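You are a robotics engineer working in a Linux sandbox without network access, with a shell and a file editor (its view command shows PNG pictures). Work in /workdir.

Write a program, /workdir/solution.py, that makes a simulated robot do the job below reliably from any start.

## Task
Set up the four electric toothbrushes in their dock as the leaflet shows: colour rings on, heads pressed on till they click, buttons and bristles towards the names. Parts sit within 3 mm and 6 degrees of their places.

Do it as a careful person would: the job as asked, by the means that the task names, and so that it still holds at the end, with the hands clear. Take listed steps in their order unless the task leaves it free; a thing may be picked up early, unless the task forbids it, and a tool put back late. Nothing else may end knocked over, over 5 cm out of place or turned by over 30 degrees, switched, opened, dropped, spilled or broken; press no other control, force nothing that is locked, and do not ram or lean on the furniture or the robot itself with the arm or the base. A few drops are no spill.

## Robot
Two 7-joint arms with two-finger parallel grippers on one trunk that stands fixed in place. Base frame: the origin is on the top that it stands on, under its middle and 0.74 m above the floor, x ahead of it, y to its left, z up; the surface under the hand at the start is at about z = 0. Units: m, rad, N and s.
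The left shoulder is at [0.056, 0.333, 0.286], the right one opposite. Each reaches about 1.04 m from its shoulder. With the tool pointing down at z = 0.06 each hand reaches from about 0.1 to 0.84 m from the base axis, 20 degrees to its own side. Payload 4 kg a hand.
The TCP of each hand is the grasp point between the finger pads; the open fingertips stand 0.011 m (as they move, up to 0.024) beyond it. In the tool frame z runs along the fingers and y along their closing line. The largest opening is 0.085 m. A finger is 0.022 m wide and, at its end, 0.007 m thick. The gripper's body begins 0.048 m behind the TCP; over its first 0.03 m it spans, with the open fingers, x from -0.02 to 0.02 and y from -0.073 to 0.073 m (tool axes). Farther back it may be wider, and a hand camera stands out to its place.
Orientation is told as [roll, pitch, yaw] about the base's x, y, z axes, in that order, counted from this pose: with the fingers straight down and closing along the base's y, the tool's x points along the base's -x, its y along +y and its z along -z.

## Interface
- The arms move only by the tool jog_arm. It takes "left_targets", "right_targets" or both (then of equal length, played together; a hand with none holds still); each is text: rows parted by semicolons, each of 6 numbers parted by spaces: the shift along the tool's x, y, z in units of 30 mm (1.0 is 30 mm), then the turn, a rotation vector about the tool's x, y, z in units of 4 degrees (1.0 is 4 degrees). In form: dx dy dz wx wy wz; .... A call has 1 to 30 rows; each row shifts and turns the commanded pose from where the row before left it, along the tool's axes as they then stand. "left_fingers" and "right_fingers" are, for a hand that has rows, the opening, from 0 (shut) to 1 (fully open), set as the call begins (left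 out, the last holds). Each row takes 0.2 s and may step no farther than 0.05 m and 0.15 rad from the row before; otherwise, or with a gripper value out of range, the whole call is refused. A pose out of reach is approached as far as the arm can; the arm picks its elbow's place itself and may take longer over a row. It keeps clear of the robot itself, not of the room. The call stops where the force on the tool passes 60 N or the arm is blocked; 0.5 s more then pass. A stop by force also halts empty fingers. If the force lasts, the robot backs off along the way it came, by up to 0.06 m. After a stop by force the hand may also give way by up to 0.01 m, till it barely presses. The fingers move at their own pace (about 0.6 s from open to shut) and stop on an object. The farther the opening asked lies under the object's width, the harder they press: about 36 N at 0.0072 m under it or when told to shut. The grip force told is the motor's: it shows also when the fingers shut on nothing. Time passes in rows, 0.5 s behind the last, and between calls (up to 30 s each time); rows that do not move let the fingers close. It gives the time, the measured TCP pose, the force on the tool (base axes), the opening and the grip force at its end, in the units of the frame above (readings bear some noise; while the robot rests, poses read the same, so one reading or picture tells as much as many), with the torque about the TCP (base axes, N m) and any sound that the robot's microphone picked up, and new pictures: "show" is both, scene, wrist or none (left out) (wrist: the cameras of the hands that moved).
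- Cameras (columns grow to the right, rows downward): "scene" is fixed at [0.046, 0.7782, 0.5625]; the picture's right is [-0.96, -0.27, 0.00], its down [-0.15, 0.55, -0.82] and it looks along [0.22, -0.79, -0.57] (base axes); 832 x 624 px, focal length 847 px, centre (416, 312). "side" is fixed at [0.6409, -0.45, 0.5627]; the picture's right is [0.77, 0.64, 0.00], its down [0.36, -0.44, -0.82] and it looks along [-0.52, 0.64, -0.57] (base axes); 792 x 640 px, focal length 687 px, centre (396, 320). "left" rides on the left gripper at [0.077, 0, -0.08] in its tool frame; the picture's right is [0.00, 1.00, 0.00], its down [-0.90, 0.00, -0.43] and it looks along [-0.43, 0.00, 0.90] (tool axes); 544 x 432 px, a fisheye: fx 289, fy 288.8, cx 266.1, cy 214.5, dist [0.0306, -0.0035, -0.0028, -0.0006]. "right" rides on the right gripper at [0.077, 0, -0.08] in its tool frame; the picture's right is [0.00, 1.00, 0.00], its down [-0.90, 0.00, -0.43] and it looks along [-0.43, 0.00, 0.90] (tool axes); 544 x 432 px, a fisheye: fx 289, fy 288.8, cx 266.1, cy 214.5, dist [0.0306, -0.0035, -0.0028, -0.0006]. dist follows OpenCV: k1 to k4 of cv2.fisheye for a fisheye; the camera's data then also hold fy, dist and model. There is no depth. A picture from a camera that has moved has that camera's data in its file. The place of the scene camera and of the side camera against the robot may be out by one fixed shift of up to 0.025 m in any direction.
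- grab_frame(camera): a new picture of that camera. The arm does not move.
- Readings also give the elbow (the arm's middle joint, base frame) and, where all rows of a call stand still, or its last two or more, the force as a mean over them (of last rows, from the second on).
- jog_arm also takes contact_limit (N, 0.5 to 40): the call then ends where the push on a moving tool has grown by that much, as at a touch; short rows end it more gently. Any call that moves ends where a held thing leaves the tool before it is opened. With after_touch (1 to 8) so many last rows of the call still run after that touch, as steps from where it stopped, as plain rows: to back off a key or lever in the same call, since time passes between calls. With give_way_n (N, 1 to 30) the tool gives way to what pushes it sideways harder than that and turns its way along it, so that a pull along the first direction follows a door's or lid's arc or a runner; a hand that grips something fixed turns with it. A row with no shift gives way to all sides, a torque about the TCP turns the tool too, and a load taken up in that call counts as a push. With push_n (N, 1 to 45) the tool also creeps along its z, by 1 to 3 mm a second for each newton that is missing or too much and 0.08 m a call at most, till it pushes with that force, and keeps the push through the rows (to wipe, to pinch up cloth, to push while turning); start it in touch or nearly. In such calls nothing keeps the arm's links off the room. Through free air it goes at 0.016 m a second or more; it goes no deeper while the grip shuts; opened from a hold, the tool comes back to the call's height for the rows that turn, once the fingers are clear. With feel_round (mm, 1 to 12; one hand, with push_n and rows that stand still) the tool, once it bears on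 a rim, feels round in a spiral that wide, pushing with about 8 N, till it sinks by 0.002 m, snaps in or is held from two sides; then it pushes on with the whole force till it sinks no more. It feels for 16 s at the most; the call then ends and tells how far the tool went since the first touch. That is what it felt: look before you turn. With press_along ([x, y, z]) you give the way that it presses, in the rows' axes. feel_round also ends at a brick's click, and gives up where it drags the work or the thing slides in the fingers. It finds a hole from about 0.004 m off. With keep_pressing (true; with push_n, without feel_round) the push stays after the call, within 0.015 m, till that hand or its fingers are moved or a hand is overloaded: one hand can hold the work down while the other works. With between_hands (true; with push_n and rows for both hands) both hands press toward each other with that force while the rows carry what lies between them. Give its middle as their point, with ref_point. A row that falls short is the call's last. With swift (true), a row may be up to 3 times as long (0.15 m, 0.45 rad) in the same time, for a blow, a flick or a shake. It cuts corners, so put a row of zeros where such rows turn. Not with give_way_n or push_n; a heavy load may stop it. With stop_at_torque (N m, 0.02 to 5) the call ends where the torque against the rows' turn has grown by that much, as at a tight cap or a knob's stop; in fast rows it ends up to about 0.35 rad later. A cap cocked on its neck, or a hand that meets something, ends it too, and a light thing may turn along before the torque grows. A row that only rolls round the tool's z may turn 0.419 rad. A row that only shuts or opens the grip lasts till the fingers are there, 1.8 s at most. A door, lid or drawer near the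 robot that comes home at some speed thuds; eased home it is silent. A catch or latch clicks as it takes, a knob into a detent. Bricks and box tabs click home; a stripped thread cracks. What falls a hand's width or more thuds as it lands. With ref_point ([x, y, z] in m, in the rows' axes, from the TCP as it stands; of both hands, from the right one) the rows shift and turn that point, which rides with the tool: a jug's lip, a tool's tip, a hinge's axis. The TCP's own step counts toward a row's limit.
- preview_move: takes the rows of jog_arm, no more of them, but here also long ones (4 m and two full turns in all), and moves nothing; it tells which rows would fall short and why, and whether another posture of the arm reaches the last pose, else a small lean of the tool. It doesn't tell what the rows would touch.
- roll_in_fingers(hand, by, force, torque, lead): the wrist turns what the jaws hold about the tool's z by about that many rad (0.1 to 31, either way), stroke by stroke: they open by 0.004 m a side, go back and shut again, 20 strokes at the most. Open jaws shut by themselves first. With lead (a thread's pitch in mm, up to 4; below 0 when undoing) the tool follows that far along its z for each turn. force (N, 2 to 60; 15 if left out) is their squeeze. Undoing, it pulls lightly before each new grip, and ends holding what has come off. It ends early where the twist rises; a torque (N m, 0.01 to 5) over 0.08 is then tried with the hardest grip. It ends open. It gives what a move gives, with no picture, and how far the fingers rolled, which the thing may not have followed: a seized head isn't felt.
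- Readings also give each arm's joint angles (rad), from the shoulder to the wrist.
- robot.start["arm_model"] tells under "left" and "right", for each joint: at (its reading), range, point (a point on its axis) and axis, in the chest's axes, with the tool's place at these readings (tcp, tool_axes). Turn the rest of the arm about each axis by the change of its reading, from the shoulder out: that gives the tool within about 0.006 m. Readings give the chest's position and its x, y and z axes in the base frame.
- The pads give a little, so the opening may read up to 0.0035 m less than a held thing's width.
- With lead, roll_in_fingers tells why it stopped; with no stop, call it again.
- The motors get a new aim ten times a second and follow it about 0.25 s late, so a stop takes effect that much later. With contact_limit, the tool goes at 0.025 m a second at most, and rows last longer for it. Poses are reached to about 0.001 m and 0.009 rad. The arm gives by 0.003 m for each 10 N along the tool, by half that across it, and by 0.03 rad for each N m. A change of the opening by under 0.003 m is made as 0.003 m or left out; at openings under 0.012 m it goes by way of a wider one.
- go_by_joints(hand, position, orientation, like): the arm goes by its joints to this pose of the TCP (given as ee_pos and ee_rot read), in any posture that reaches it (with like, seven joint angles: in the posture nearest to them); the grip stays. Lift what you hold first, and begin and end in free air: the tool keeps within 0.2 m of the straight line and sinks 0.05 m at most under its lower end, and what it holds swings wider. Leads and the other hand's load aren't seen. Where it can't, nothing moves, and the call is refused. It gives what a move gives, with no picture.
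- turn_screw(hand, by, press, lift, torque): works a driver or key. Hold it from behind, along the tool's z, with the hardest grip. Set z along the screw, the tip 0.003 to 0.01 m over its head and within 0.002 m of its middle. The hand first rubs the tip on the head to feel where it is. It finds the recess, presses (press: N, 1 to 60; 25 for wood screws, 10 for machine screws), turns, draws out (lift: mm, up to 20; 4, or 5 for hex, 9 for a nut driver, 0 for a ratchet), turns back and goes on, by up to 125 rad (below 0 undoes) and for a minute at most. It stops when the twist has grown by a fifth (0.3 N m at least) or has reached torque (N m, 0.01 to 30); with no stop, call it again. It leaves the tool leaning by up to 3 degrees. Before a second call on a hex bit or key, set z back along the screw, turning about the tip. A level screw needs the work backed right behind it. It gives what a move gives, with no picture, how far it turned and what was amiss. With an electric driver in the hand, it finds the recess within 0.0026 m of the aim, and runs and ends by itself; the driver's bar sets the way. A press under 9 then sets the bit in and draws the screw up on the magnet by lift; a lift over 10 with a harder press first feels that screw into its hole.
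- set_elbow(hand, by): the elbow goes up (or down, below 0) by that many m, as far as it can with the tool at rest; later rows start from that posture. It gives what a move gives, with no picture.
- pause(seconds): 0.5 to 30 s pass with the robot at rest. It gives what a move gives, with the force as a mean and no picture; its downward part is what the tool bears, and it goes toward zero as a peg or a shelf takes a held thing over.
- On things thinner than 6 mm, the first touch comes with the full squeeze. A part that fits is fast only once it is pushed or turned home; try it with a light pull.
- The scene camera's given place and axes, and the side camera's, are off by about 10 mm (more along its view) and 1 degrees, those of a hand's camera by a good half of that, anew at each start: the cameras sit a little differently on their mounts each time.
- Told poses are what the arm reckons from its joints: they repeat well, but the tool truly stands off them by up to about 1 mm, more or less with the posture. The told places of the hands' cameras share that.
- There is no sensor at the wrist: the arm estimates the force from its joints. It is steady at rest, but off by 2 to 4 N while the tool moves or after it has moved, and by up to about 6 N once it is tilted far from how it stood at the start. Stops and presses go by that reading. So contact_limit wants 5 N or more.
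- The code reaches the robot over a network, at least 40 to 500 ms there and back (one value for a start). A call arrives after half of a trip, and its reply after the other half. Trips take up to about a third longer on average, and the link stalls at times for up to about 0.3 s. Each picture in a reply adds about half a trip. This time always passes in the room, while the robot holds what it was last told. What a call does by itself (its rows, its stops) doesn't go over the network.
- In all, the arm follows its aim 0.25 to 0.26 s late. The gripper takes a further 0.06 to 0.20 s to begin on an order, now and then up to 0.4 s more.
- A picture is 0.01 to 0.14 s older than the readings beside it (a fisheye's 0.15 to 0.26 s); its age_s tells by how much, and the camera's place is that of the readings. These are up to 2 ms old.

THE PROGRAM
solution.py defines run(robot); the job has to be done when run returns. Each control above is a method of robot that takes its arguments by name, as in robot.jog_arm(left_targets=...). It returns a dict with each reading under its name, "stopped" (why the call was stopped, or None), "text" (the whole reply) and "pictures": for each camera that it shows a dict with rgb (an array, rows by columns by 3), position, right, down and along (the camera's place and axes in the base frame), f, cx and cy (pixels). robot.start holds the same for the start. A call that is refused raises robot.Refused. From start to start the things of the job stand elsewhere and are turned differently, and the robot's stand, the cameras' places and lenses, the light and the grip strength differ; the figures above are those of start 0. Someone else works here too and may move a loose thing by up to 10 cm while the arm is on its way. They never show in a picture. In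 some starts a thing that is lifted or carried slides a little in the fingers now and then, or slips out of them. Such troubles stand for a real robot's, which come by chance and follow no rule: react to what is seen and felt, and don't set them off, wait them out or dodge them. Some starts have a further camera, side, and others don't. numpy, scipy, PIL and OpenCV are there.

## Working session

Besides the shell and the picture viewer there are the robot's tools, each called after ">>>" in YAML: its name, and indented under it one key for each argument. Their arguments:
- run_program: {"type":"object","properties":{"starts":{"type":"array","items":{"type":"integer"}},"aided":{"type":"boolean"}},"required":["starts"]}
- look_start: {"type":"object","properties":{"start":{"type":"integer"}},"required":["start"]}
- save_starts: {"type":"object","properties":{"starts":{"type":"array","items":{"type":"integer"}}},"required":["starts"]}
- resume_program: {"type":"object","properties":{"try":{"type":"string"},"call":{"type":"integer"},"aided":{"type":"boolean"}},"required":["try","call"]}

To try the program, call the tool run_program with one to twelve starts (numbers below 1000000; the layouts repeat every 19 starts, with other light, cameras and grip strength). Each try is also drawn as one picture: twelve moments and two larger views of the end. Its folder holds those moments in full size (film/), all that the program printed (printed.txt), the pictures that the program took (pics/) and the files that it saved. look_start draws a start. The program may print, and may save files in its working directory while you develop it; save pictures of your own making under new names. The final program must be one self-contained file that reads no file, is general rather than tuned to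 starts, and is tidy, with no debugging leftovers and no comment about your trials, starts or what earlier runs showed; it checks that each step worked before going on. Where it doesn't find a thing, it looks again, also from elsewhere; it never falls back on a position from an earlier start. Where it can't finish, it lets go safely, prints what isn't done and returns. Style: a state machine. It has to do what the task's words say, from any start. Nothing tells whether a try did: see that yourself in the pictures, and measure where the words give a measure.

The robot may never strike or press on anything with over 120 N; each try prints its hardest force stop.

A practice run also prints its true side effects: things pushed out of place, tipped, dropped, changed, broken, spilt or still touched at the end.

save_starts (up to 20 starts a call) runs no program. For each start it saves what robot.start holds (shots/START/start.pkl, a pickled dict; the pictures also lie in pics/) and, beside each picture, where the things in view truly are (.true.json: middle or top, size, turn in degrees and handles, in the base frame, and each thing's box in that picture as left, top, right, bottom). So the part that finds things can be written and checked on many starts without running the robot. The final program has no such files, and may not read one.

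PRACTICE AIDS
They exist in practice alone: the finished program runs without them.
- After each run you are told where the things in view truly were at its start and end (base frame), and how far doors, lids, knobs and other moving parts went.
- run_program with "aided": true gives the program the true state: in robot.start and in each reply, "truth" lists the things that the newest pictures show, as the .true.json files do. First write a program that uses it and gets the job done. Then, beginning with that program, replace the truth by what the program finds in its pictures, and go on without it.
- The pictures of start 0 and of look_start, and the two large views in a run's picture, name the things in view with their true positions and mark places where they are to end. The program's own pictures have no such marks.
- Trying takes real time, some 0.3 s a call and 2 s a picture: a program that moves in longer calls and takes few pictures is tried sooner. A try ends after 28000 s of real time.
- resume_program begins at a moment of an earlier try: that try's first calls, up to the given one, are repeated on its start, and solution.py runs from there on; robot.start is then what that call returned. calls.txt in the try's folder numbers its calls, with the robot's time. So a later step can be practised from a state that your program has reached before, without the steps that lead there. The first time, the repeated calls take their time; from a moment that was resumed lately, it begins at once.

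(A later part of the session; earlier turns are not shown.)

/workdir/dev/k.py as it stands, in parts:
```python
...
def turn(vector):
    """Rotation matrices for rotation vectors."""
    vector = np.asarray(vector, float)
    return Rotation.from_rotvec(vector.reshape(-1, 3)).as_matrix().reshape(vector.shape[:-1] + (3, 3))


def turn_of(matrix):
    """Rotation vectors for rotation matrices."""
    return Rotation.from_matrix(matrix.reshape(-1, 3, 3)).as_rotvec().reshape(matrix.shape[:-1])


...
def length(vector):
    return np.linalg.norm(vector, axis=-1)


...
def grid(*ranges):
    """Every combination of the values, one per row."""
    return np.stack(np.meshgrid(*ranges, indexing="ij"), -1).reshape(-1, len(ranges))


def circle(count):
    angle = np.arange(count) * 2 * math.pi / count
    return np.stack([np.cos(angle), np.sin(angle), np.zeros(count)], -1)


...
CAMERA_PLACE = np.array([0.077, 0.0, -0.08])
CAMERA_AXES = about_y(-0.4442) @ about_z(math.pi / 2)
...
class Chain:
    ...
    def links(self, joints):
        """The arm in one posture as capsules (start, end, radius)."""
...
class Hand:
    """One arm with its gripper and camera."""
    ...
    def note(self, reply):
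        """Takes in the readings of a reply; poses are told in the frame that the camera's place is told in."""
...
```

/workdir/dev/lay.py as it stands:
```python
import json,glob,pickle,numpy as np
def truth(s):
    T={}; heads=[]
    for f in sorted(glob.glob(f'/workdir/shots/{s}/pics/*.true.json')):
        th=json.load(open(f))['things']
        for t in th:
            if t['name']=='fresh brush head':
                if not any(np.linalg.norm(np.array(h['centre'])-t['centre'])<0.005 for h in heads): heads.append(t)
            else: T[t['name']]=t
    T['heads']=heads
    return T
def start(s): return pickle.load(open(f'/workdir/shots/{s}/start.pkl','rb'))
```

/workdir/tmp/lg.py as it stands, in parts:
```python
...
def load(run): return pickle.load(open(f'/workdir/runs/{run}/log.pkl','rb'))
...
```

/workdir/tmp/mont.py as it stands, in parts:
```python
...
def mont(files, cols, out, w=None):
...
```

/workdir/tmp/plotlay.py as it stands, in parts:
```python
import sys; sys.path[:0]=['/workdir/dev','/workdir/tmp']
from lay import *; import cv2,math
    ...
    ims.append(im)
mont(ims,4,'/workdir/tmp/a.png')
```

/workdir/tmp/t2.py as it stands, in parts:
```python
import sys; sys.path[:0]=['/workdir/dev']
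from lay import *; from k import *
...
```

>>> run_program:
  starts: [20,22,23,24,25,26,27,28,29,30,31,33]

```text
start 20: the program ran to its end; ended at 63 s after 20 calls; force stops 0; side effects: none; picture: runs/008_start20/film.png
truly, at the start (base frame, m): toothbrush dock middle [0.18, 0.149, 0.017], turned -171.0 degrees; black toothbrush handle middle [0.122, 0.25, 0.085], turned -93.0 degrees; red brush ring middle [0.352, -0.232, 0.004], turned 35.0 degrees; white toothbrush handle middle [0.279, 0.266, 0.085], turned -104.0 degrees; purple brush ring middle [0.163, -0.034, 0.004], turned 107.0 degrees; pink toothbrush handle middle [0.206, 0.303, 0.085], turned -52.0 degrees; yellow brush ring middle [0.151, -0.298, 0.004], turned 59.0 degrees; green toothbrush handle middle [0.188, 0.407, 0.085], turned -72.0 degrees; blue brush ring middle [0.171, 0.004, 0.004], turned -53.0 degrees; fresh brush head middle [0.226, -0.08, 0.05], turned -84.0 degrees; fresh brush head middle [0.231, -0.12, 0.05], turned -84.0 degrees; fresh brush head middle [0.235, -0.16, 0.05], turned -84.0 degrees; fresh brush head middle [0.239, -0.2, 0.05], turned -84.0 degrees; leaflet middle [0.534, 0.027, 0.133], turned -72.0 degrees; ninth socket switch middle [0.809, -0.305, 0.287], turned to -7.0 degrees (shut -7.0, open 7.0); tenth socket switch middle [0.809, -0.335, 0.287], turned to 7.0 degrees (shut -7.0, open 7.0)
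truly, at the end (base frame, m): toothbrush dock middle [0.18, 0.149, 0.017], turned -171.0 degrees; black toothbrush handle middle [0.122, 0.25, 0.085], turned -93.0 degrees; red brush ring middle [0.352, -0.232, 0.004], turned 35.0 degrees; white toothbrush handle middle [0.279, 0.266, 0.085], turned -104.0 degrees; purple brush ring middle [0.163, -0.034, 0.004], turned 107.0 degrees; pink toothbrush handle middle [0.206, 0.303, 0.085], turned -52.0 degrees; yellow brush ring middle [0.151, -0.298, 0.004], turned 59.0 degrees; green toothbrush handle middle [0.188, 0.407, 0.085], turned -72.0 degrees; blue brush ring middle [0.171, 0.004, 0.004], turned -53.0 degrees; fresh brush head middle [0.226, -0.08, 0.05], turned -84.0 degrees; fresh brush head middle [0.231, -0.12, 0.05], turned -84.0 degrees; fresh brush head middle [0.235, -0.16, 0.05], turned -84.0 degrees; fresh brush head middle [0.239, -0.2, 0.05], turned -84.0 degrees
truly, parts that move: ninth socket switch turns from -7 (shut) to 7 (open) degrees: -7 at the start, -7 to -7 on the way, -7 at the end; tenth socket switch turns from -7 (shut) to 7 (open) degrees: 7 at the start, 7 to 7 on the way, 7 at the end
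767 55 {'jog_arm': [1, 0.6], 'go_by_joints': [7, 18.1], 'jog_arm+pic': [12, 36.8]} 20

start 22: the program ran to its end; ended at 67 s after 20 calls; force stops 0; side effects: none; picture: runs/008_start22/film.png
truly, at the start (base frame, m): toothbrush dock middle [0.243, 0.067, 0.017], turned -91.0 degrees; black toothbrush handle middle [0.158, 0.314, 0.085], turned -93.0 degrees; red brush ring middle [0.329, -0.252, 0.004], turned 130.0 degrees; white toothbrush handle middle [0.313, 0.23, 0.085], turned -126.0 degrees; purple brush ring middle [0.34, 0.164, 0.004], turned -16.0 degrees; pink toothbrush handle middle [0.145, 0.203, 0.085], turned -28.0 degrees; yellow brush ring middle [0.321, -0.008, 0.004], turned -123.0 degrees; green toothbrush handle middle [0.223, 0.352, 0.085], turned -82.0 degrees; blue brush ring middle [0.41, -0.357, 0.004], turned 147.0 degrees; fresh brush head middle [0.212, -0.187, 0.05], turned -115.0 degrees; fresh brush head middle [0.195, -0.223, 0.05], turned -115.0 degrees; fresh brush head middle [0.178, -0.26, 0.05], turned -115.0 degrees; fresh brush head middle [0.162, -0.296, 0.05], turned -115.0 degrees; leaflet middle [0.55, 0.005, 0.133], turned -103.0 degrees; snake plant middle [0.645, -0.49, 0.25], turned -90.0 degrees; tenth socket switch middle [0.809, -0.385, 0.287], turned to 7.0 degrees (shut -7.0, open 7.0)
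truly, at the end (base frame, m): toothbrush dock middle [0.243, 0.067, 0.017], turned -91.0 degrees; black toothbrush handle middle [0.158, 0.314, 0.085], turned -93.0 degrees; red brush ring middle [0.329, -0.252, 0.004], turned 130.0 degrees; white toothbrush handle middle [0.313, 0.23, 0.085], turned -126.0 degrees; purple brush ring middle [0.34, 0.164, 0.004], turned -16.0 degrees; pink toothbrush handle middle [0.145, 0.203, 0.085], turned -28.0 degrees; yellow brush ring middle [0.321, -0.008, 0.004], turned -123.0 degrees; green toothbrush handle middle [0.223, 0.352, 0.085], turned -82.0 degrees; blue brush ring middle [0.41, -0.357, 0.004], turned 147.0 degrees; fresh brush head middle [0.212, -0.187, 0.05], turned -115.0 degrees; fresh brush head middle [0.195, -0.223, 0.05], turned -115.0 degrees; fresh brush head middle [0.178, -0.26, 0.05], turned -115.0 degrees; fresh brush head middle [0.162, -0.296, 0.05], turned -115.0 degrees
truly, parts that move: tenth socket switch turns from -7 (shut) to 7 (open) degrees: 7 at the start, 7 to 7 on the way, 7 at the end
786 53 {'go_by_joints': [8, 21.2], 'jog_arm+pic': [12, 32.1]} 20

start 23: the program ran to its end; ended at 69 s after 22 calls; force stops 0; side effects: none; picture: runs/008_start23/film.png
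truly, at the start (base frame, m): toothbrush dock middle [0.169, 0.035, 0.017], turned 108.0 degrees; black toothbrush handle middle [0.197, 0.34, 0.085], turned -77.0 degrees; red brush ring middle [0.363, -0.048, 0.004], turned -35.0 degrees; white toothbrush handle middle [0.324, 0.177, 0.085], turned -96.0 degrees; purple brush ring middle [0.307, -0.08, 0.004], turned 144.0 degrees; pink toothbrush handle middle [0.159, 0.261, 0.085], turned -74.0 degrees; yellow brush ring middle [0.037, -0.09, 0.004], turned -7.0 degrees; green toothbrush handle middle [0.233, 0.23, 0.085], turned -84.0 degrees; blue brush ring middle [0.185, -0.197, 0.004], turned 22.0 degrees; fresh brush head middle [0.291, -0.154, 0.05], turned -67.0 degrees; fresh brush head middle [0.307, -0.191, 0.05], turned -67.0 degrees; fresh brush head middle [0.323, -0.227, 0.05], turned -67.0 degrees; fresh brush head middle [0.339, -0.264, 0.05], turned -67.0 degrees; leaflet middle [0.55, 0.059, 0.133], turned -100.0 degrees; brush head holder middle [0.317, -0.208, 0.014], turned -67.0 degrees; snake plant middle [0.645, -0.49, 0.25], turned -90.0 degrees
truly, at the end (base frame, m): toothbrush dock middle [0.169, 0.035, 0.017], turned 108.0 degrees; black toothbrush handle middle [0.197, 0.34, 0.085], turned -77.0 degrees; red brush ring middle [0.363, -0.048, 0.004], turned -35.0 degrees; white toothbrush handle middle [0.324, 0.177, 0.085], turned -96.0 degrees; purple brush ring middle [0.307, -0.08, 0.004], turned 144.0 degrees; pink toothbrush handle middle [0.159, 0.261, 0.085], turned -74.0 degrees; yellow brush ring middle [0.037, -0.09, 0.004], turned -7.0 degrees; green toothbrush handle middle [0.233, 0.23, 0.085], turned -84.0 degrees; blue brush ring middle [0.185, -0.197, 0.004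], turned 22.0 degrees; fresh brush head middle [0.291, -0.154, 0.05], turned -67.0 degrees; fresh brush head middle [0.307, -0.191, 0.05], turned -67.0 degrees; fresh brush head middle [0.323, -0.227, 0.05], turned -67.0 degrees; fresh brush head middle [0.339, -0.264, 0.05], turned -67.0 degrees
truly, parts that move: tenth socket switch turns from -7 (shut) to 7 (open) degrees: 7 at the start, 7 to 7 on the way, 7 at the end
754 56 {'jog_arm': [2, 1.2], 'go_by_joints': [8, 20.1], 'jog_arm+pic': [12, 34.6]} 22

start 24: the program ran to its end; ended at 61 s after 20 calls; force stops 0; side effects: none; picture: runs/008_start24/film.png
truly, at the start (base frame, m): toothbrush dock middle [0.191, 0.235, 0.017], turned -84.0 degrees; black toothbrush handle middle [0.051, 0.504, 0.085], turned -44.0 degrees; red brush ring middle [0.07, 0.039, 0.004], turned 69.0 degrees; white toothbrush handle middle [0.319, 0.317, 0.085], turned -118.0 degrees; purple brush ring middle [0.074, 0.181, 0.004], turned 77.0 degrees; pink toothbrush handle middle [0.132, 0.459, 0.085], turned -74.0 degrees; yellow brush ring middle [0.094, -0.134, 0.004], turned 113.0 degrees; green toothbrush handle middle [0.229, 0.492, 0.085], turned -120.0 degrees; blue brush ring middle [-0.043, 0.21, 0.004], turned -86.0 degrees; fresh brush head middle [0.22, 0.051, 0.05], turned -111.0 degrees; fresh brush head middle [0.206, 0.014, 0.05], turned -111.0 degrees; fresh brush head middle [0.192, -0.023, 0.05], turned -111.0 degrees; fresh brush head middle [0.178, -0.061, 0.05], turned -111.0 degrees; leaflet middle [0.47, 0.36, 0.133], turned -94.0 degrees; brush head holder middle [0.201, -0.005, 0.014], turned -111.0 degrees; snake plant middle [0.545, -0.29, 0.25], turned -90.0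 degrees
truly, at the end (base frame, m): toothbrush dock middle [0.191, 0.235, 0.017], turned -84.0 degrees; black toothbrush handle middle [0.051, 0.504, 0.085], turned -44.0 degrees; red brush ring middle [0.07, 0.039, 0.004], turned 69.0 degrees; white toothbrush handle middle [0.319, 0.317, 0.085], turned -118.0 degrees; purple brush ring middle [0.074, 0.181, 0.004], turned 77.0 degrees; pink toothbrush handle middle [0.132, 0.459, 0.085], turned -74.0 degrees; yellow brush ring middle [0.094, -0.134, 0.004], turned 113.0 degrees; green toothbrush handle middle [0.229, 0.492, 0.085], turned -120.0 degrees; blue brush ring middle [-0.043, 0.21, 0.004], turned -86.0 degrees; fresh brush head middle [0.22, 0.051, 0.05], turned -111.0 degrees; fresh brush head middle [0.206, 0.014, 0.05], turned -111.0 degrees; fresh brush head middle [0.192, -0.023, 0.05], turned -111.0 degrees; fresh brush head middle [0.178, -0.061, 0.05], turned -111.0 degrees; brush head holder middle [0.201, -0.005, 0.014], turned -111.0 degrees; leaflet middle [0.47, 0.36, 0.133], turned -94.0 degrees
768 53 {'jog_arm': [1, 0.6], 'go_by_joints': [7, 16.9], 'jog_arm+pic': [12, 35.7]} 20

start 25: the program ran to its end; ended at 68 s after 20 calls; force stops 0; side effects: none; picture: runs/008_start25/film.png
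truly, at the start (base frame, m): toothbrush dock middle [0.34, -0.245, 0.017], turned -5.0 degrees; black toothbrush handle middle [0.07, -0.205, 0.085], turned -48.0 degrees; red brush ring middle [0.627, -0.555, 0.004], turned 86.0 degrees; white toothbrush handle middle [0.177, -0.137, 0.085], turned -81.0 degrees; purple brush ring middle [0.305, -0.457, 0.004], turned 141.0 degrees; pink toothbrush handle middle [0.131, -0.195, 0.085], turned 18.0 degrees; yellow brush ring middle [0.388, -0.47, 0.004], turned -143.0 degrees; green toothbrush handle middle [0.072, -0.057, 0.085], turned -25.0 degrees; blue brush ring middle [0.563, -0.337, 0.004], turned -145.0 degrees; fresh brush head middle [0.452, -0.427, 0.05], turned -22.0 degrees; fresh brush head middle [0.489, -0.442, 0.05], turned -22.0 degrees; fresh brush head middle [0.527, -0.456, 0.05], turned -22.0 degrees; fresh brush head middle [0.564, -0.471, 0.05], turned -22.0 degrees; brush head holder middle [0.509, -0.447, 0.014], turned -22.0 degrees; leaflet middle [0.566, -0.069, 0.133], turned -56.0 degrees
truly, at the end (base frame, m): toothbrush dock middle [0.34, -0.245, 0.017], turned -5.0 degrees; black toothbrush handle middle [0.07, -0.205, 0.085], turned -48.0 degrees; red brush ring middle [0.627, -0.555, 0.004], turned 86.0 degrees; white toothbrush handle middle [0.177, -0.137, 0.085], turned -81.0 degrees; purple brush ring middle [0.305, -0.457, 0.004], turned 141.0 degrees; pink toothbrush handle middle [0.131, -0.195, 0.085], turned 18.0 degrees; yellow brush ring middle [0.388, -0.47, 0.004], turned -143.0 degrees; green toothbrush handle middle [0.072, -0.057, 0.085], turned -25.0 degrees; blue brush ring middle [0.563, -0.337, 0.004], turned -145.0 degrees; fresh brush head middle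 [0.452, -0.427, 0.05], turned -22.0 degrees; fresh brush head middle [0.489, -0.442, 0.05], turned -22.0 degrees; fresh brush head middle [0.527, -0.456, 0.05], turned -22.0 degrees; fresh brush head middle [0.564, -0.471, 0.05], turned -22.0 degrees
754 55 {'jog_arm': [1, 0.7], 'go_by_joints': [7, 18.3], 'jog_arm+pic': [12, 35.8]} 20

start 26: the program ran to its end; ended at 64 s after 20 calls; force stops 0; side effects: none; picture: runs/008_start26/film.png
truly, at the start (base frame, m): toothbrush dock middle [0.249, 0.211, 0.017], turned 10.0 degrees; black toothbrush handle middle [0.16, 0.37, 0.085], turned -59.0 degrees; red brush ring middle [0.314, 0.053, 0.004], turned -110.0 degrees; white toothbrush handle middle [0.298, 0.354, 0.085], turned -130.0 degrees; purple brush ring middle [0.146, -0.171, 0.004], turned -13.0 degrees; pink toothbrush handle middle [0.226, 0.376, 0.085], turned -74.0 degrees; yellow brush ring middle [0.207, 0.033, 0.004], turned 12.0 degrees; green toothbrush handle middle [0.182, 0.315, 0.085], turned -111.0 degrees; blue brush ring middle [0.254, 0.094, 0.004], turned 63.0 degrees; fresh brush head middle [0.25, -0.068, 0.05], turned -87.0 degrees; fresh brush head middle [0.252, -0.108, 0.05], turned -87.0 degrees; fresh brush head middle [0.254, -0.147, 0.05], turned -87.0 degrees; fresh brush head middle [0.256, -0.187, 0.05], turned -87.0 degrees; leaflet middle [0.558, 0.15, 0.133], turned -94.0 degrees; brush head holder middle [0.255, -0.127, 0.014], turned -87.0 degrees
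truly, at the end (base frame, m): toothbrush dock middle [0.249, 0.211, 0.017], turned 10.0 degrees; black toothbrush handle middle [0.16, 0.37, 0.085], turned -59.0 degrees; red brush ring middle [0.314, 0.053, 0.004], turned -110.0 degrees; white toothbrush handle middle [0.298, 0.354, 0.085], turned -130.0 degrees; purple brush ring middle [0.146, -0.171, 0.004], turned -13.0 degrees; pink toothbrush handle middle [0.226, 0.376, 0.085], turned -74.0 degrees; yellow brush ring middle [0.207, 0.033, 0.004], turned 12.0 degrees; green toothbrush handle middle [0.182, 0.315, 0.085], turned -111.0 degrees; blue brush ring middle [0.254, 0.094, 0.004], turned 63.0 degrees; fresh brush head middle [0.25, -0.068, 0.05], turned -87.0 degrees; fresh brush head middle [0.252, -0.108, 0.05], turned -87.0 degrees; fresh brush head middle [0.254, -0.147, 0.05], turned -87.0 degrees; fresh brush head middle [0.256, -0.187, 0.05], turned -87.0 degrees; brush head holder middle [0.255, -0.127, 0.014], turned -87.0 degrees
785 53 {'jog_arm': [1, 0.7], 'go_by_joints': [7, 17.3], 'jog_arm+pic': [12, 35.2]} 20

start 27: the program ran to its end; ended at 61 s after 21 calls; force stops 0; side effects: none; picture: runs/008_start27/film.png
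truly, at the start (base frame, m): toothbrush dock middle [0.291, -0.187, 0.017], turned 28.0 degrees; black toothbrush handle middle [0.04, -0.111, 0.085], turned -4.0 degrees; red brush ring middle [0.466, -0.577, 0.004], turned 125.0 degrees; white toothbrush handle middle [0.246, -0.042, 0.085], turned -98.0 degrees; purple brush ring middle [0.544, -0.46, 0.004], turned 135.0 degrees; pink toothbrush handle middle [0.116, -0.257, 0.085], turned -44.0 degrees; yellow brush ring middle [0.597, -0.529, 0.004], turned 76.0 degrees; green toothbrush handle middle [0.104, -0.051, 0.085], turned -77.0 degrees; blue brush ring middle [0.404, -0.594, 0.004], turned 172.0 degrees; fresh brush head middle [0.506, -0.214, 0.05], turned -51.0 degrees; fresh brush head middle [0.531, -0.245, 0.05], turned -51.0 degrees; fresh brush head middle [0.557, -0.276, 0.05], turned -51.0 degrees; fresh brush head middle [0.582, -0.306, 0.05], turned -51.0 degrees; leaflet middle [0.547, 0.003, 0.133], turned -47.0 degrees; brush head holder middle [0.545, -0.259, 0.014], turned -51.0 degrees
truly, at the end (base frame, m): toothbrush dock middle [0.291, -0.187, 0.017], turned 28.0 degrees; black toothbrush handle middle [0.04, -0.111, 0.085], turned -4.0 degrees; red brush ring middle [0.466, -0.577, 0.004], turned 125.0 degrees; white toothbrush handle middle [0.246, -0.042, 0.085], turned -98.0 degrees; purple brush ring middle [0.544, -0.46, 0.004], turned 135.0 degrees; pink toothbrush handle middle [0.116, -0.257, 0.085], turned -44.0 degrees; yellow brush ring middle [0.597, -0.529, 0.004], turned 76.0 degrees; green toothbrush handle middle [0.104, -0.051, 0.085], turned -77.0 degrees; blue brush ring middle [0.404, -0.594, 0.004], turned 172.0 degrees; fresh brush head middle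 [0.506, -0.214, 0.05], turned -51.0 degrees; fresh brush head middle [0.531, -0.245, 0.05], turned -51.0 degrees; fresh brush head middle [0.557, -0.276, 0.05], turned -51.0 degrees; fresh brush head middle [0.582, -0.306, 0.05], turned -51.0 degrees
767 53 {'jog_arm': [2, 1.6], 'go_by_joints': [7, 16.6], 'jog_arm+pic': [12, 35.2]} 21

start 28: the program ran to its end; ended at 63 s after 21 calls; force stops 0; side effects: none; picture: runs/008_start28/film.png
truly, at the start (base frame, m): toothbrush dock middle [0.318, -0.093, 0.017], turned 30.0 degrees; black toothbrush handle middle [0.114, 0.137, 0.085], turned -86.0 degrees; red brush ring middle [0.163, -0.258, 0.004], turned 88.0 degrees; white toothbrush handle middle [0.328, 0.15, 0.085], turned -119.0 degrees; purple brush ring middle [0.224, 0.109, 0.004], turned 168.0 degrees; pink toothbrush handle middle [0.107, 0.082, 0.085], turned -26.0 degrees; yellow brush ring middle [0.4, -0.225, 0.004], turned 132.0 degrees; green toothbrush handle middle [0.224, 0.205, 0.085], turned -106.0 degrees; blue brush ring middle [0.352, -0.308, 0.004], turned -89.0 degrees; fresh brush head middle [0.288, -0.241, 0.05], turned -89.0 degrees; fresh brush head middle [0.289, -0.281, 0.05], turned -89.0 degrees; fresh brush head middle [0.289, -0.321, 0.05], turned -89.0 degrees; fresh brush head middle [0.29, -0.361, 0.05], turned -89.0 degrees; leaflet middle [0.582, -0.132, 0.133], turned -86.0 degrees; snake plant middle [0.645, -0.59, 0.25], turned -90.0 degrees; brush head holder middle [0.291, -0.301, 0.014], turned -89.0 degrees
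truly, at the end (base frame, m): toothbrush dock middle [0.318, -0.093, 0.017], turned 30.0 degrees; black toothbrush handle middle [0.114, 0.137, 0.085], turned -86.0 degrees; red brush ring middle [0.163, -0.258, 0.004], turned 88.0 degrees; white toothbrush handle middle [0.328, 0.15, 0.085], turned -119.0 degrees; purple brush ring middle [0.224, 0.109, 0.004], turned 168.0 degrees; pink toothbrush handle middle [0.107, 0.082, 0.085], turned -26.0 degrees; yellow brush ring middle [0.4, -0.225, 0.004], turned 132.0 degrees; green toothbrush handle middle [0.224, 0.205, 0.085], turned -106.0 degrees; blue brush ring middle [0.352, -0.308, 0.004], turned -89.0 degrees; fresh brush head middle [0.288, -0.241, 0.05], turned -89.0 degrees; fresh brush head middle [0.289, -0.281, 0.05], turned -89.0 degrees; fresh brush head middle [0.289, -0.321, 0.05], turned -89.0 degrees; fresh brush head middle [0.29, -0.361, 0.05], turned -89.0 degrees
753 52 {'jog_arm': [2, 1.1], 'go_by_joints': [7, 16.0], 'jog_arm+pic': [12, 35.0]} 21

start 29: the program ran to its end; ended at 62 s after 20 calls; force stops 0; side effects: none; picture: runs/008_start29/film.png
truly, at the start (base frame, m): toothbrush dock middle [0.208, 0.109, 0.017], turned -88.0 degrees; black toothbrush handle middle [0.299, 0.362, 0.085], turned -45.0 degrees; red brush ring middle [0.056, 0.175, 0.004], turned -2.0 degrees; white toothbrush handle middle [0.255, 0.288, 0.085], turned -83.0 degrees; purple brush ring middle [0.305, 0.156, 0.004], turned -179.0 degrees; pink toothbrush handle middle [0.153, 0.313, 0.085], turned -69.0 degrees; yellow brush ring middle [0.104, -0.033, 0.004], turned 176.0 degrees; green toothbrush handle middle [0.135, 0.397, 0.085], turned -112.0 degrees; blue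 brush ring middle [0.111, 0.102, 0.004], turned 69.0 degrees; fresh brush head middle [0.258, -0.068, 0.05], turned -98.0 degrees; fresh brush head middle [0.252, -0.107, 0.05], turned -98.0 degrees; fresh brush head middle [0.247, -0.147, 0.05], turned -98.0 degrees; fresh brush head middle [0.241, -0.186, 0.05], turned -98.0 degrees; leaflet middle [0.486, 0.12, 0.133], turned -78.0 degrees; brush head holder middle [0.252, -0.127, 0.014], turned -98.0 degrees; ninth socket switch middle [0.759, -0.305, 0.287], turned to -7.0 degrees (shut -7.0, open 7.0)
truly, at the end (base frame, m): toothbrush dock middle [0.208, 0.109, 0.017], turned -88.0 degrees; black toothbrush handle middle [0.299, 0.362, 0.085], turned -45.0 degrees; red brush ring middle [0.056, 0.175, 0.004], turned -2.0 degrees; white toothbrush handle middle [0.255, 0.288, 0.085], turned -83.0 degrees; purple brush ring middle [0.305, 0.156, 0.004], turned -179.0 degrees; pink toothbrush handle middle [0.153, 0.313, 0.085], turned -69.0 degrees; yellow brush ring middle [0.104, -0.033, 0.004], turned 176.0 degrees; green toothbrush handle middle [0.135, 0.397, 0.085], turned -112.0 degrees; blue brush ring middle [0.111, 0.102, 0.004], turned 69.0 degrees; fresh brush head middle [0.258, -0.068, 0.05], turned -98.0 degrees; fresh brush head middle [0.252, -0.107, 0.05], turned -98.0 degrees; fresh brush head middle [0.247, -0.147, 0.05], turned -98.0 degrees; fresh brush head middle [0.241, -0.186, 0.05], turned -98.0 degrees; brush head holder middle [0.252, -0.127, 0.014], turned -98.0 degrees; leaflet middle [0.486, 0.12, 0.133], turned -78.0 degrees
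truly, parts that move: ninth socket switch turns from -7 (shut) to 7 (open) degrees: -7 at the start, -7 to -7 on the way, -7 at the end
769 55 {'jog_arm': [1, 0.6], 'go_by_joints': [7, 18.1], 'jog_arm+pic': [12, 35.9]} 20

start 30: the program ran to its end; ended at 65 s after 19 calls; force stops 0; side effects: none; picture: runs/008_start30/film.png
truly, at the start (base frame, m): toothbrush dock middle [0.216, 0.009, 0.017], turned 136.0 degrees; black toothbrush handle middle [0.076, 0.214, 0.085], turned -106.0 degrees; red brush ring middle [0.07, -0.182, 0.004], turned 9.0 degrees; white toothbrush handle middle [0.282, 0.181, 0.085], turned -136.0 degrees; purple brush ring middle [0.295, -0.149, 0.004], turned -130.0 degrees; pink toothbrush handle middle [0.198, 0.206, 0.085], turned -65.0 degrees; yellow brush ring middle [0.297, -0.401, 0.004], turned 67.0 degrees; green toothbrush handle middle [0.276, 0.257, 0.085], turned -108.0 degrees; blue brush ring middle [0.321, -0.339, 0.004], turned -176.0 degrees; fresh brush head middle [0.201, -0.157, 0.05], turned -95.0 degrees; fresh brush head middle [0.198, -0.197, 0.05], turned -95.0 degrees; fresh brush head middle [0.195, -0.237, 0.05], turned -95.0 degrees; fresh brush head middle [0.191, -0.277, 0.05], turned -95.0 degrees; leaflet middle [0.49, 0.077, 0.133], turned -91.0 degrees; snake plant middle [0.595, -0.54, 0.25], turned -90.0 degrees; ninth socket switch middle [0.759, -0.405, 0.287], turned to -7.0 degrees (shut -7.0, open 7.0)
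truly, at the end (base frame, m): toothbrush dock middle [0.216, 0.009, 0.017], turned 136.0 degrees; black toothbrush handle middle [0.076, 0.214, 0.085], turned -106.0 degrees; red brush ring middle [0.07, -0.182, 0.004], turned 9.0 degrees; white toothbrush handle middle [0.282, 0.181, 0.085], turned -136.0 degrees; purple brush ring middle [0.295, -0.149, 0.004], turned -130.0 degrees; pink toothbrush handle middle [0.198, 0.206, 0.085], turned -65.0 degrees; yellow brush ring middle [0.297, -0.401, 0.004], turned 67.0 degrees; green toothbrush handle middle [0.276, 0.257, 0.085], turned -108.0 degrees; blue brush ring middle [0.321, -0.339, 0.004], turned -176.0 degrees; fresh brush head middle [0.201, -0.157, 0.05], turned -95.0 degrees; fresh brush head middle [0.198, -0.197, 0.05], turned -95.0 degrees; fresh brush head middle [0.195, -0.237, 0.05], turned -95.0 degrees; fresh brush head middle [0.191, -0.277, 0.05], turned -95.0 degrees; leaflet middle [0.49, 0.077, 0.133], turned -91.0 degrees
truly, parts that move: ninth socket switch turns from -7 (shut) to 7 (open) degrees: -7 at the start, -7 to -7 on the way, -7 at the end
785 53 {'go_by_joints': [7, 19.2], 'jog_arm+pic': [12, 33.8]} 19

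start 31: the program ran to its end; ended at 63 s after 20 calls; force stops 0; side effects: none; picture: runs/008_start31/film.png
truly, at the start (base frame, m): toothbrush dock middle [0.377, -0.141, 0.017], turned 125.0 degrees; black toothbrush handle middle [0.159, 0.051, 0.085], turned -32.0 degrees; red brush ring middle [0.294, -0.238, 0.004], turned -66.0 degrees; white toothbrush handle middle [0.232, -0.048, 0.085], turned -92.0 degrees; purple brush ring middle [0.201, -0.097, 0.004], turned 84.0 degrees; pink toothbrush handle middle [0.174, -0.161, 0.085], turned 7.0 degrees; yellow brush ring middle [0.198, -0.307, 0.004], turned -37.0 degrees; green toothbrush handle middle [0.111, -0.039, 0.085], turned -27.0 degrees; blue brush ring middle [0.574, -0.304, 0.004], turned 88.0 degrees; fresh brush head middle [0.356, -0.412, 0.05], turned -15.0 degrees; fresh brush head middle [0.395, -0.423, 0.05], turned -15.0 degrees; fresh brush head middle [0.433, -0.433, 0.05], turned -15.0 degrees; fresh brush head middle [0.472, -0.444, 0.05], turned -15.0 degrees; brush head holder middle [0.415, -0.426, 0.014], turned -15.0 degrees; leaflet middle [0.55, -0.043, 0.133], turned -44.0 degrees
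truly, at the end (base frame, m): toothbrush dock middle [0.377, -0.141, 0.017], turned 125.0 degrees; black toothbrush handle middle [0.159, 0.051, 0.085], turned -32.0 degrees; red brush ring middle [0.294, -0.238, 0.004], turned -66.0 degrees; white toothbrush handle middle [0.232, -0.048, 0.085], turned -92.0 degrees; purple brush ring middle [0.201, -0.097, 0.004], turned 84.0 degrees; pink toothbrush handle middle [0.174, -0.161, 0.085], turned 7.0 degrees; yellow brush ring middle [0.198, -0.307, 0.004], turned -37.0 degrees; green toothbrush handle middle [0.111, -0.039, 0.085], turned -27.0 degrees; blue brush ring middle [0.574, -0.304, 0.004], turned 88.0 degrees; fresh brush head middle [0.356, -0.412, 0.05], turned -15.0 degrees; fresh brush head middle [0.395, -0.423, 0.05], turned -15.0 degrees; fresh brush head middle [0.433, -0.433, 0.05], turned -15.0 degrees; fresh brush head middle [0.472, -0.444, 0.05], turned -15.0 degrees
785 53 {'jog_arm': [1, 0.7], 'go_by_joints': [7, 16.8], 'jog_arm+pic': [12, 35.3]} 20

start 33: the program ran to its end; ended at 65 s after 20 calls; force stops 0; side effects: none; picture: runs/008_start33/film.png
truly, at the start (base frame, m): toothbrush dock middle [0.385, -0.272, 0.017], turned -57.0 degrees; black toothbrush handle middle [0.096, -0.209, 0.085], turned 2.0 degrees; red brush ring middle [0.247, -0.288, 0.004], turned -66.0 degrees; white toothbrush handle middle [0.259, -0.116, 0.085], turned -35.0 degrees; purple brush ring middle [0.357, -0.61, 0.004], turned 80.0 degrees; pink toothbrush handle middle [0.167, -0.324, 0.085], turned -3.0 degrees; yellow brush ring middle [0.644, -0.382, 0.004], turned 154.0 degrees; green toothbrush handle middle [0.165, -0.182, 0.085], turned -67.0 degrees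; blue brush ring middle [0.297, -0.375, 0.004], turned 79.0 degrees; fresh brush head middle [0.485, -0.448, 0.05], turned -57.0 degrees; fresh brush head middle [0.507, -0.481, 0.05], turned -57.0 degrees; fresh brush head middle [0.529, -0.515, 0.05], turned -57.0 degrees; fresh brush head middle [0.551, -0.548, 0.05], turned -57.0 degrees; leaflet middle [0.633, -0.101, 0.133], turned -58.0 degrees; brush head holder middle [0.52, -0.497, 0.014], turned -57.0 degrees
truly, at the end (base frame, m): toothbrush dock middle [0.385, -0.272, 0.017], turned -57.0 degrees; black toothbrush handle middle [0.096, -0.209, 0.085], turned 2.0 degrees; red brush ring middle [0.247, -0.288, 0.004], turned -66.0 degrees; white toothbrush handle middle [0.259, -0.116, 0.085], turned -35.0 degrees; purple brush ring middle [0.357, -0.61, 0.004], turned 80.0 degrees; pink toothbrush handle middle [0.167, -0.324, 0.085], turned -3.0 degrees; yellow brush ring middle [0.644, -0.382, 0.004], turned 154.0 degrees; green toothbrush handle middle [0.165, -0.182, 0.085], turned -67.0 degrees; blue brush ring middle [0.297, -0.375, 0.004], turned 79.0 degrees; fresh brush head middle [0.485, -0.448, 0.05], turned -57.0 degrees; fresh brush head middle [0.507, -0.481, 0.05], turned -57.0 degrees; fresh brush head middle [0.529, -0.515, 0.05], turned -57.0 degrees; fresh brush head middle [0.551, -0.548, 0.05], turned -57.0 degrees
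754 53 {'jog_arm': [1, 0.6], 'go_by_joints': [7, 17.6], 'jog_arm+pic': [12, 35.0]} 20
```

```bash
cd /workdir; kill $(cat tmp/mem.pid); sort -n tmp/mem.txt | tail -1; cat > src/d_view.py <<'EOF'


# ---------------------------------------------------------------- pictures

class View:
    """One picture of a hand's camera, with the place that it was taken from."""

    def __init__(self, picture, hand):
        self.hand = hand
        self.rgb = np.asarray(picture["rgb"])
        self.opening = hand.opening
        self.told_place = np.array(picture["position"], float)
        self.told_axes = turn(turn_of(np.array([picture["right"], picture["down"], picture["along"]], float).T))
        self.focal = np.array([picture["f"], picture.get("fy", picture["f"])])
        self.centre = np.array([picture["cx"], picture["cy"]])
        self.bend = np.append(np.asarray(picture["dist"], float)[::-1], 1.0)
        axes = self.told_axes @ CAMERA_AXES.T
        self.tool = self.told_place - axes @ CAMERA_PLACE, axes
        self.size = np.array(self.rgb.shape[1::-1])
        self.robot = []

    @property
    def place(self):
        return self.told_place + self.told_axes @ self.hand.mount[:3]

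    @property
    def axes(self):
        return self.told_axes @ turn(self.hand.mount[3:])

    def project(self, points):
        local = (points - self.place) @ self.axes
        aside = length(local[..., :2]) + 1e-12
        angle = np.minimum(np.arctan2(aside, local[..., 2]), 1.6)
        return self.centre + self.focal * local[..., :2] * (angle * np.polyval(self.bend, angle ** 2) / aside)[..., None]

    def rays(self, pixels):
        flat = (pixels - self.centre) / self.focal
        angle = bent = length(flat) + 1e-12
        for _ in range(5):
            angle = bent / np.polyval(self.bend, angle ** 2)
        local = np.concatenate([flat * (np.sin(angle) / bent)[..., None], np.cos(angle)[..., None]], -1)
        return local @ self.axes.T

    def on_level(self, pixels, height):
        """Where the pixels' rays meet the level plane at that height."""
        rays = self.rays(pixels)
        return self.place + rays * ((height - self.place[2]) / np.minimum(rays[..., 2:], -0.02))

    @staticmethod
    def sample(image, pixels):
        """The image's values at the pixels, zero outside of it."""
        flat = pixels.reshape(-1, 2).astype(np.float32)
        padded = np.concatenate([flat, np.zeros((-len(flat) % 1024, 2), np.float32)]).reshape(-1, 1024, 2)
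        values = cv2.remap(image, padded, None, cv2.INTER_LINEAR).reshape((-1,) + image.shape[2:])
        return values[:len(flat)].reshape(pixels.shape[:-1] + image.shape[2:])
EOF
cat src/*.py > dev/k.py
cat > dev/data.py <<'EOF'
import pickle,glob,os,sys,cv2,numpy as np
import k
from lay import truth as shot_truth
class FakeRobot:
    class Refused(Exception): pass
def entries(run):
    out=[]
    with open(f'/workdir/runs/{run}/tap.pkl','rb') as f:
        while True:
            try: out.append(pickle.load(f))
            except Exception: break
    files=sorted(glob.glob(f'/workdir/runs/{run}/pics/*.png')); by={}
    for f in files: by.setdefault(os.path.basename(f)[4:-4],[]).append(f)
    for n,name,kw,o in out:
        if isinstance(o,dict):
            for c,p in o.get('pictures',{}).items():
                p['file']=by[c].pop(0) if by.get(c) else None
    return out
def withrgb(o):
    o=dict(o); o['pictures']={c:dict(p,rgb=cv2.imread(p['file'])[:,:,::-1].copy()) for c,p in o.get('pictures',{}).items() if c in('left','right')}; return o
def views(run,upto=10**9):
    E=entries(run); r=FakeRobot(); r.start=withrgb(E[0][3]); H={s:k.Hand(r,s) for s in('left','right')}; V=[]
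    for n,name,kw,o in E[1:]:
        if n>upto: break
        if not isinstance(o,dict) or 'left_ee_pos' not in o: continue
        o=withrgb(o)
        for h in H.values(): h.note(o)
        for s,h in H.items():
            if s in o['pictures']:
                v=h.view; v.n=n; v.reply=o; v.robot=[l for g in H.values() for l in g.chain.links(g.joints)[:4 if g is h else 6]]; V.append(v)
    return H,V
def layout(run): return int(run.split('start')[1])%19
SURVEYS=sorted([os.path.basename(d) for d in glob.glob('/workdir/runs/00[78]_*')],key=layout)
EOF
cat > tmp/t3.py <<'EOF'
import sys; sys.path[:0]=['/workdir/dev','/workdir/tmp']
from data import *; from k import *; from mont import mont
ims=[]
xs=np.arange(1.0,-0.3,-0.004); ys=np.arange(0.9,-0.9,-0.004); P=grid(xs,ys,[0.0]).reshape(len(xs),len(ys),3)
for run in SURVEYS:
    H,V=views(run); st=[]
    for v in V:
        uv=v.project(P); im=v.sample(v.rgb.astype(np.float32),uv); ok=(uv[...,1]<265)&(im.sum(-1)>0)
        br=(im[...,0]>im[...,1]*1.15)&(im[...,1]>im[...,2]*1.03)&(im[...,0]<200)
        st.append(np.where(ok[...,None],im,np.nan))
    m=np.nan_to_num(np.nanmedian(st,0)).astype(np.uint8)[:,:,::-1].copy()
    for x in np.arange(-0.2,1,0.2):
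        for y in np.arange(-0.8,0.9,0.2): cv2.circle(m,(int((0.9-y)/0.004),int((1-x)/0.004)),1,(0,255,255),-1)
    cv2.putText(m,f'{layout(run)}',(5,20),0,0.7,(0,255,0),2); ims.append(m)
mont(ims,4,'/workdir/tmp/a.png')
EOF
python tmp/t3.py 2>&1 | grep -v -i -e warn -e nanmed
```

```text
985
```

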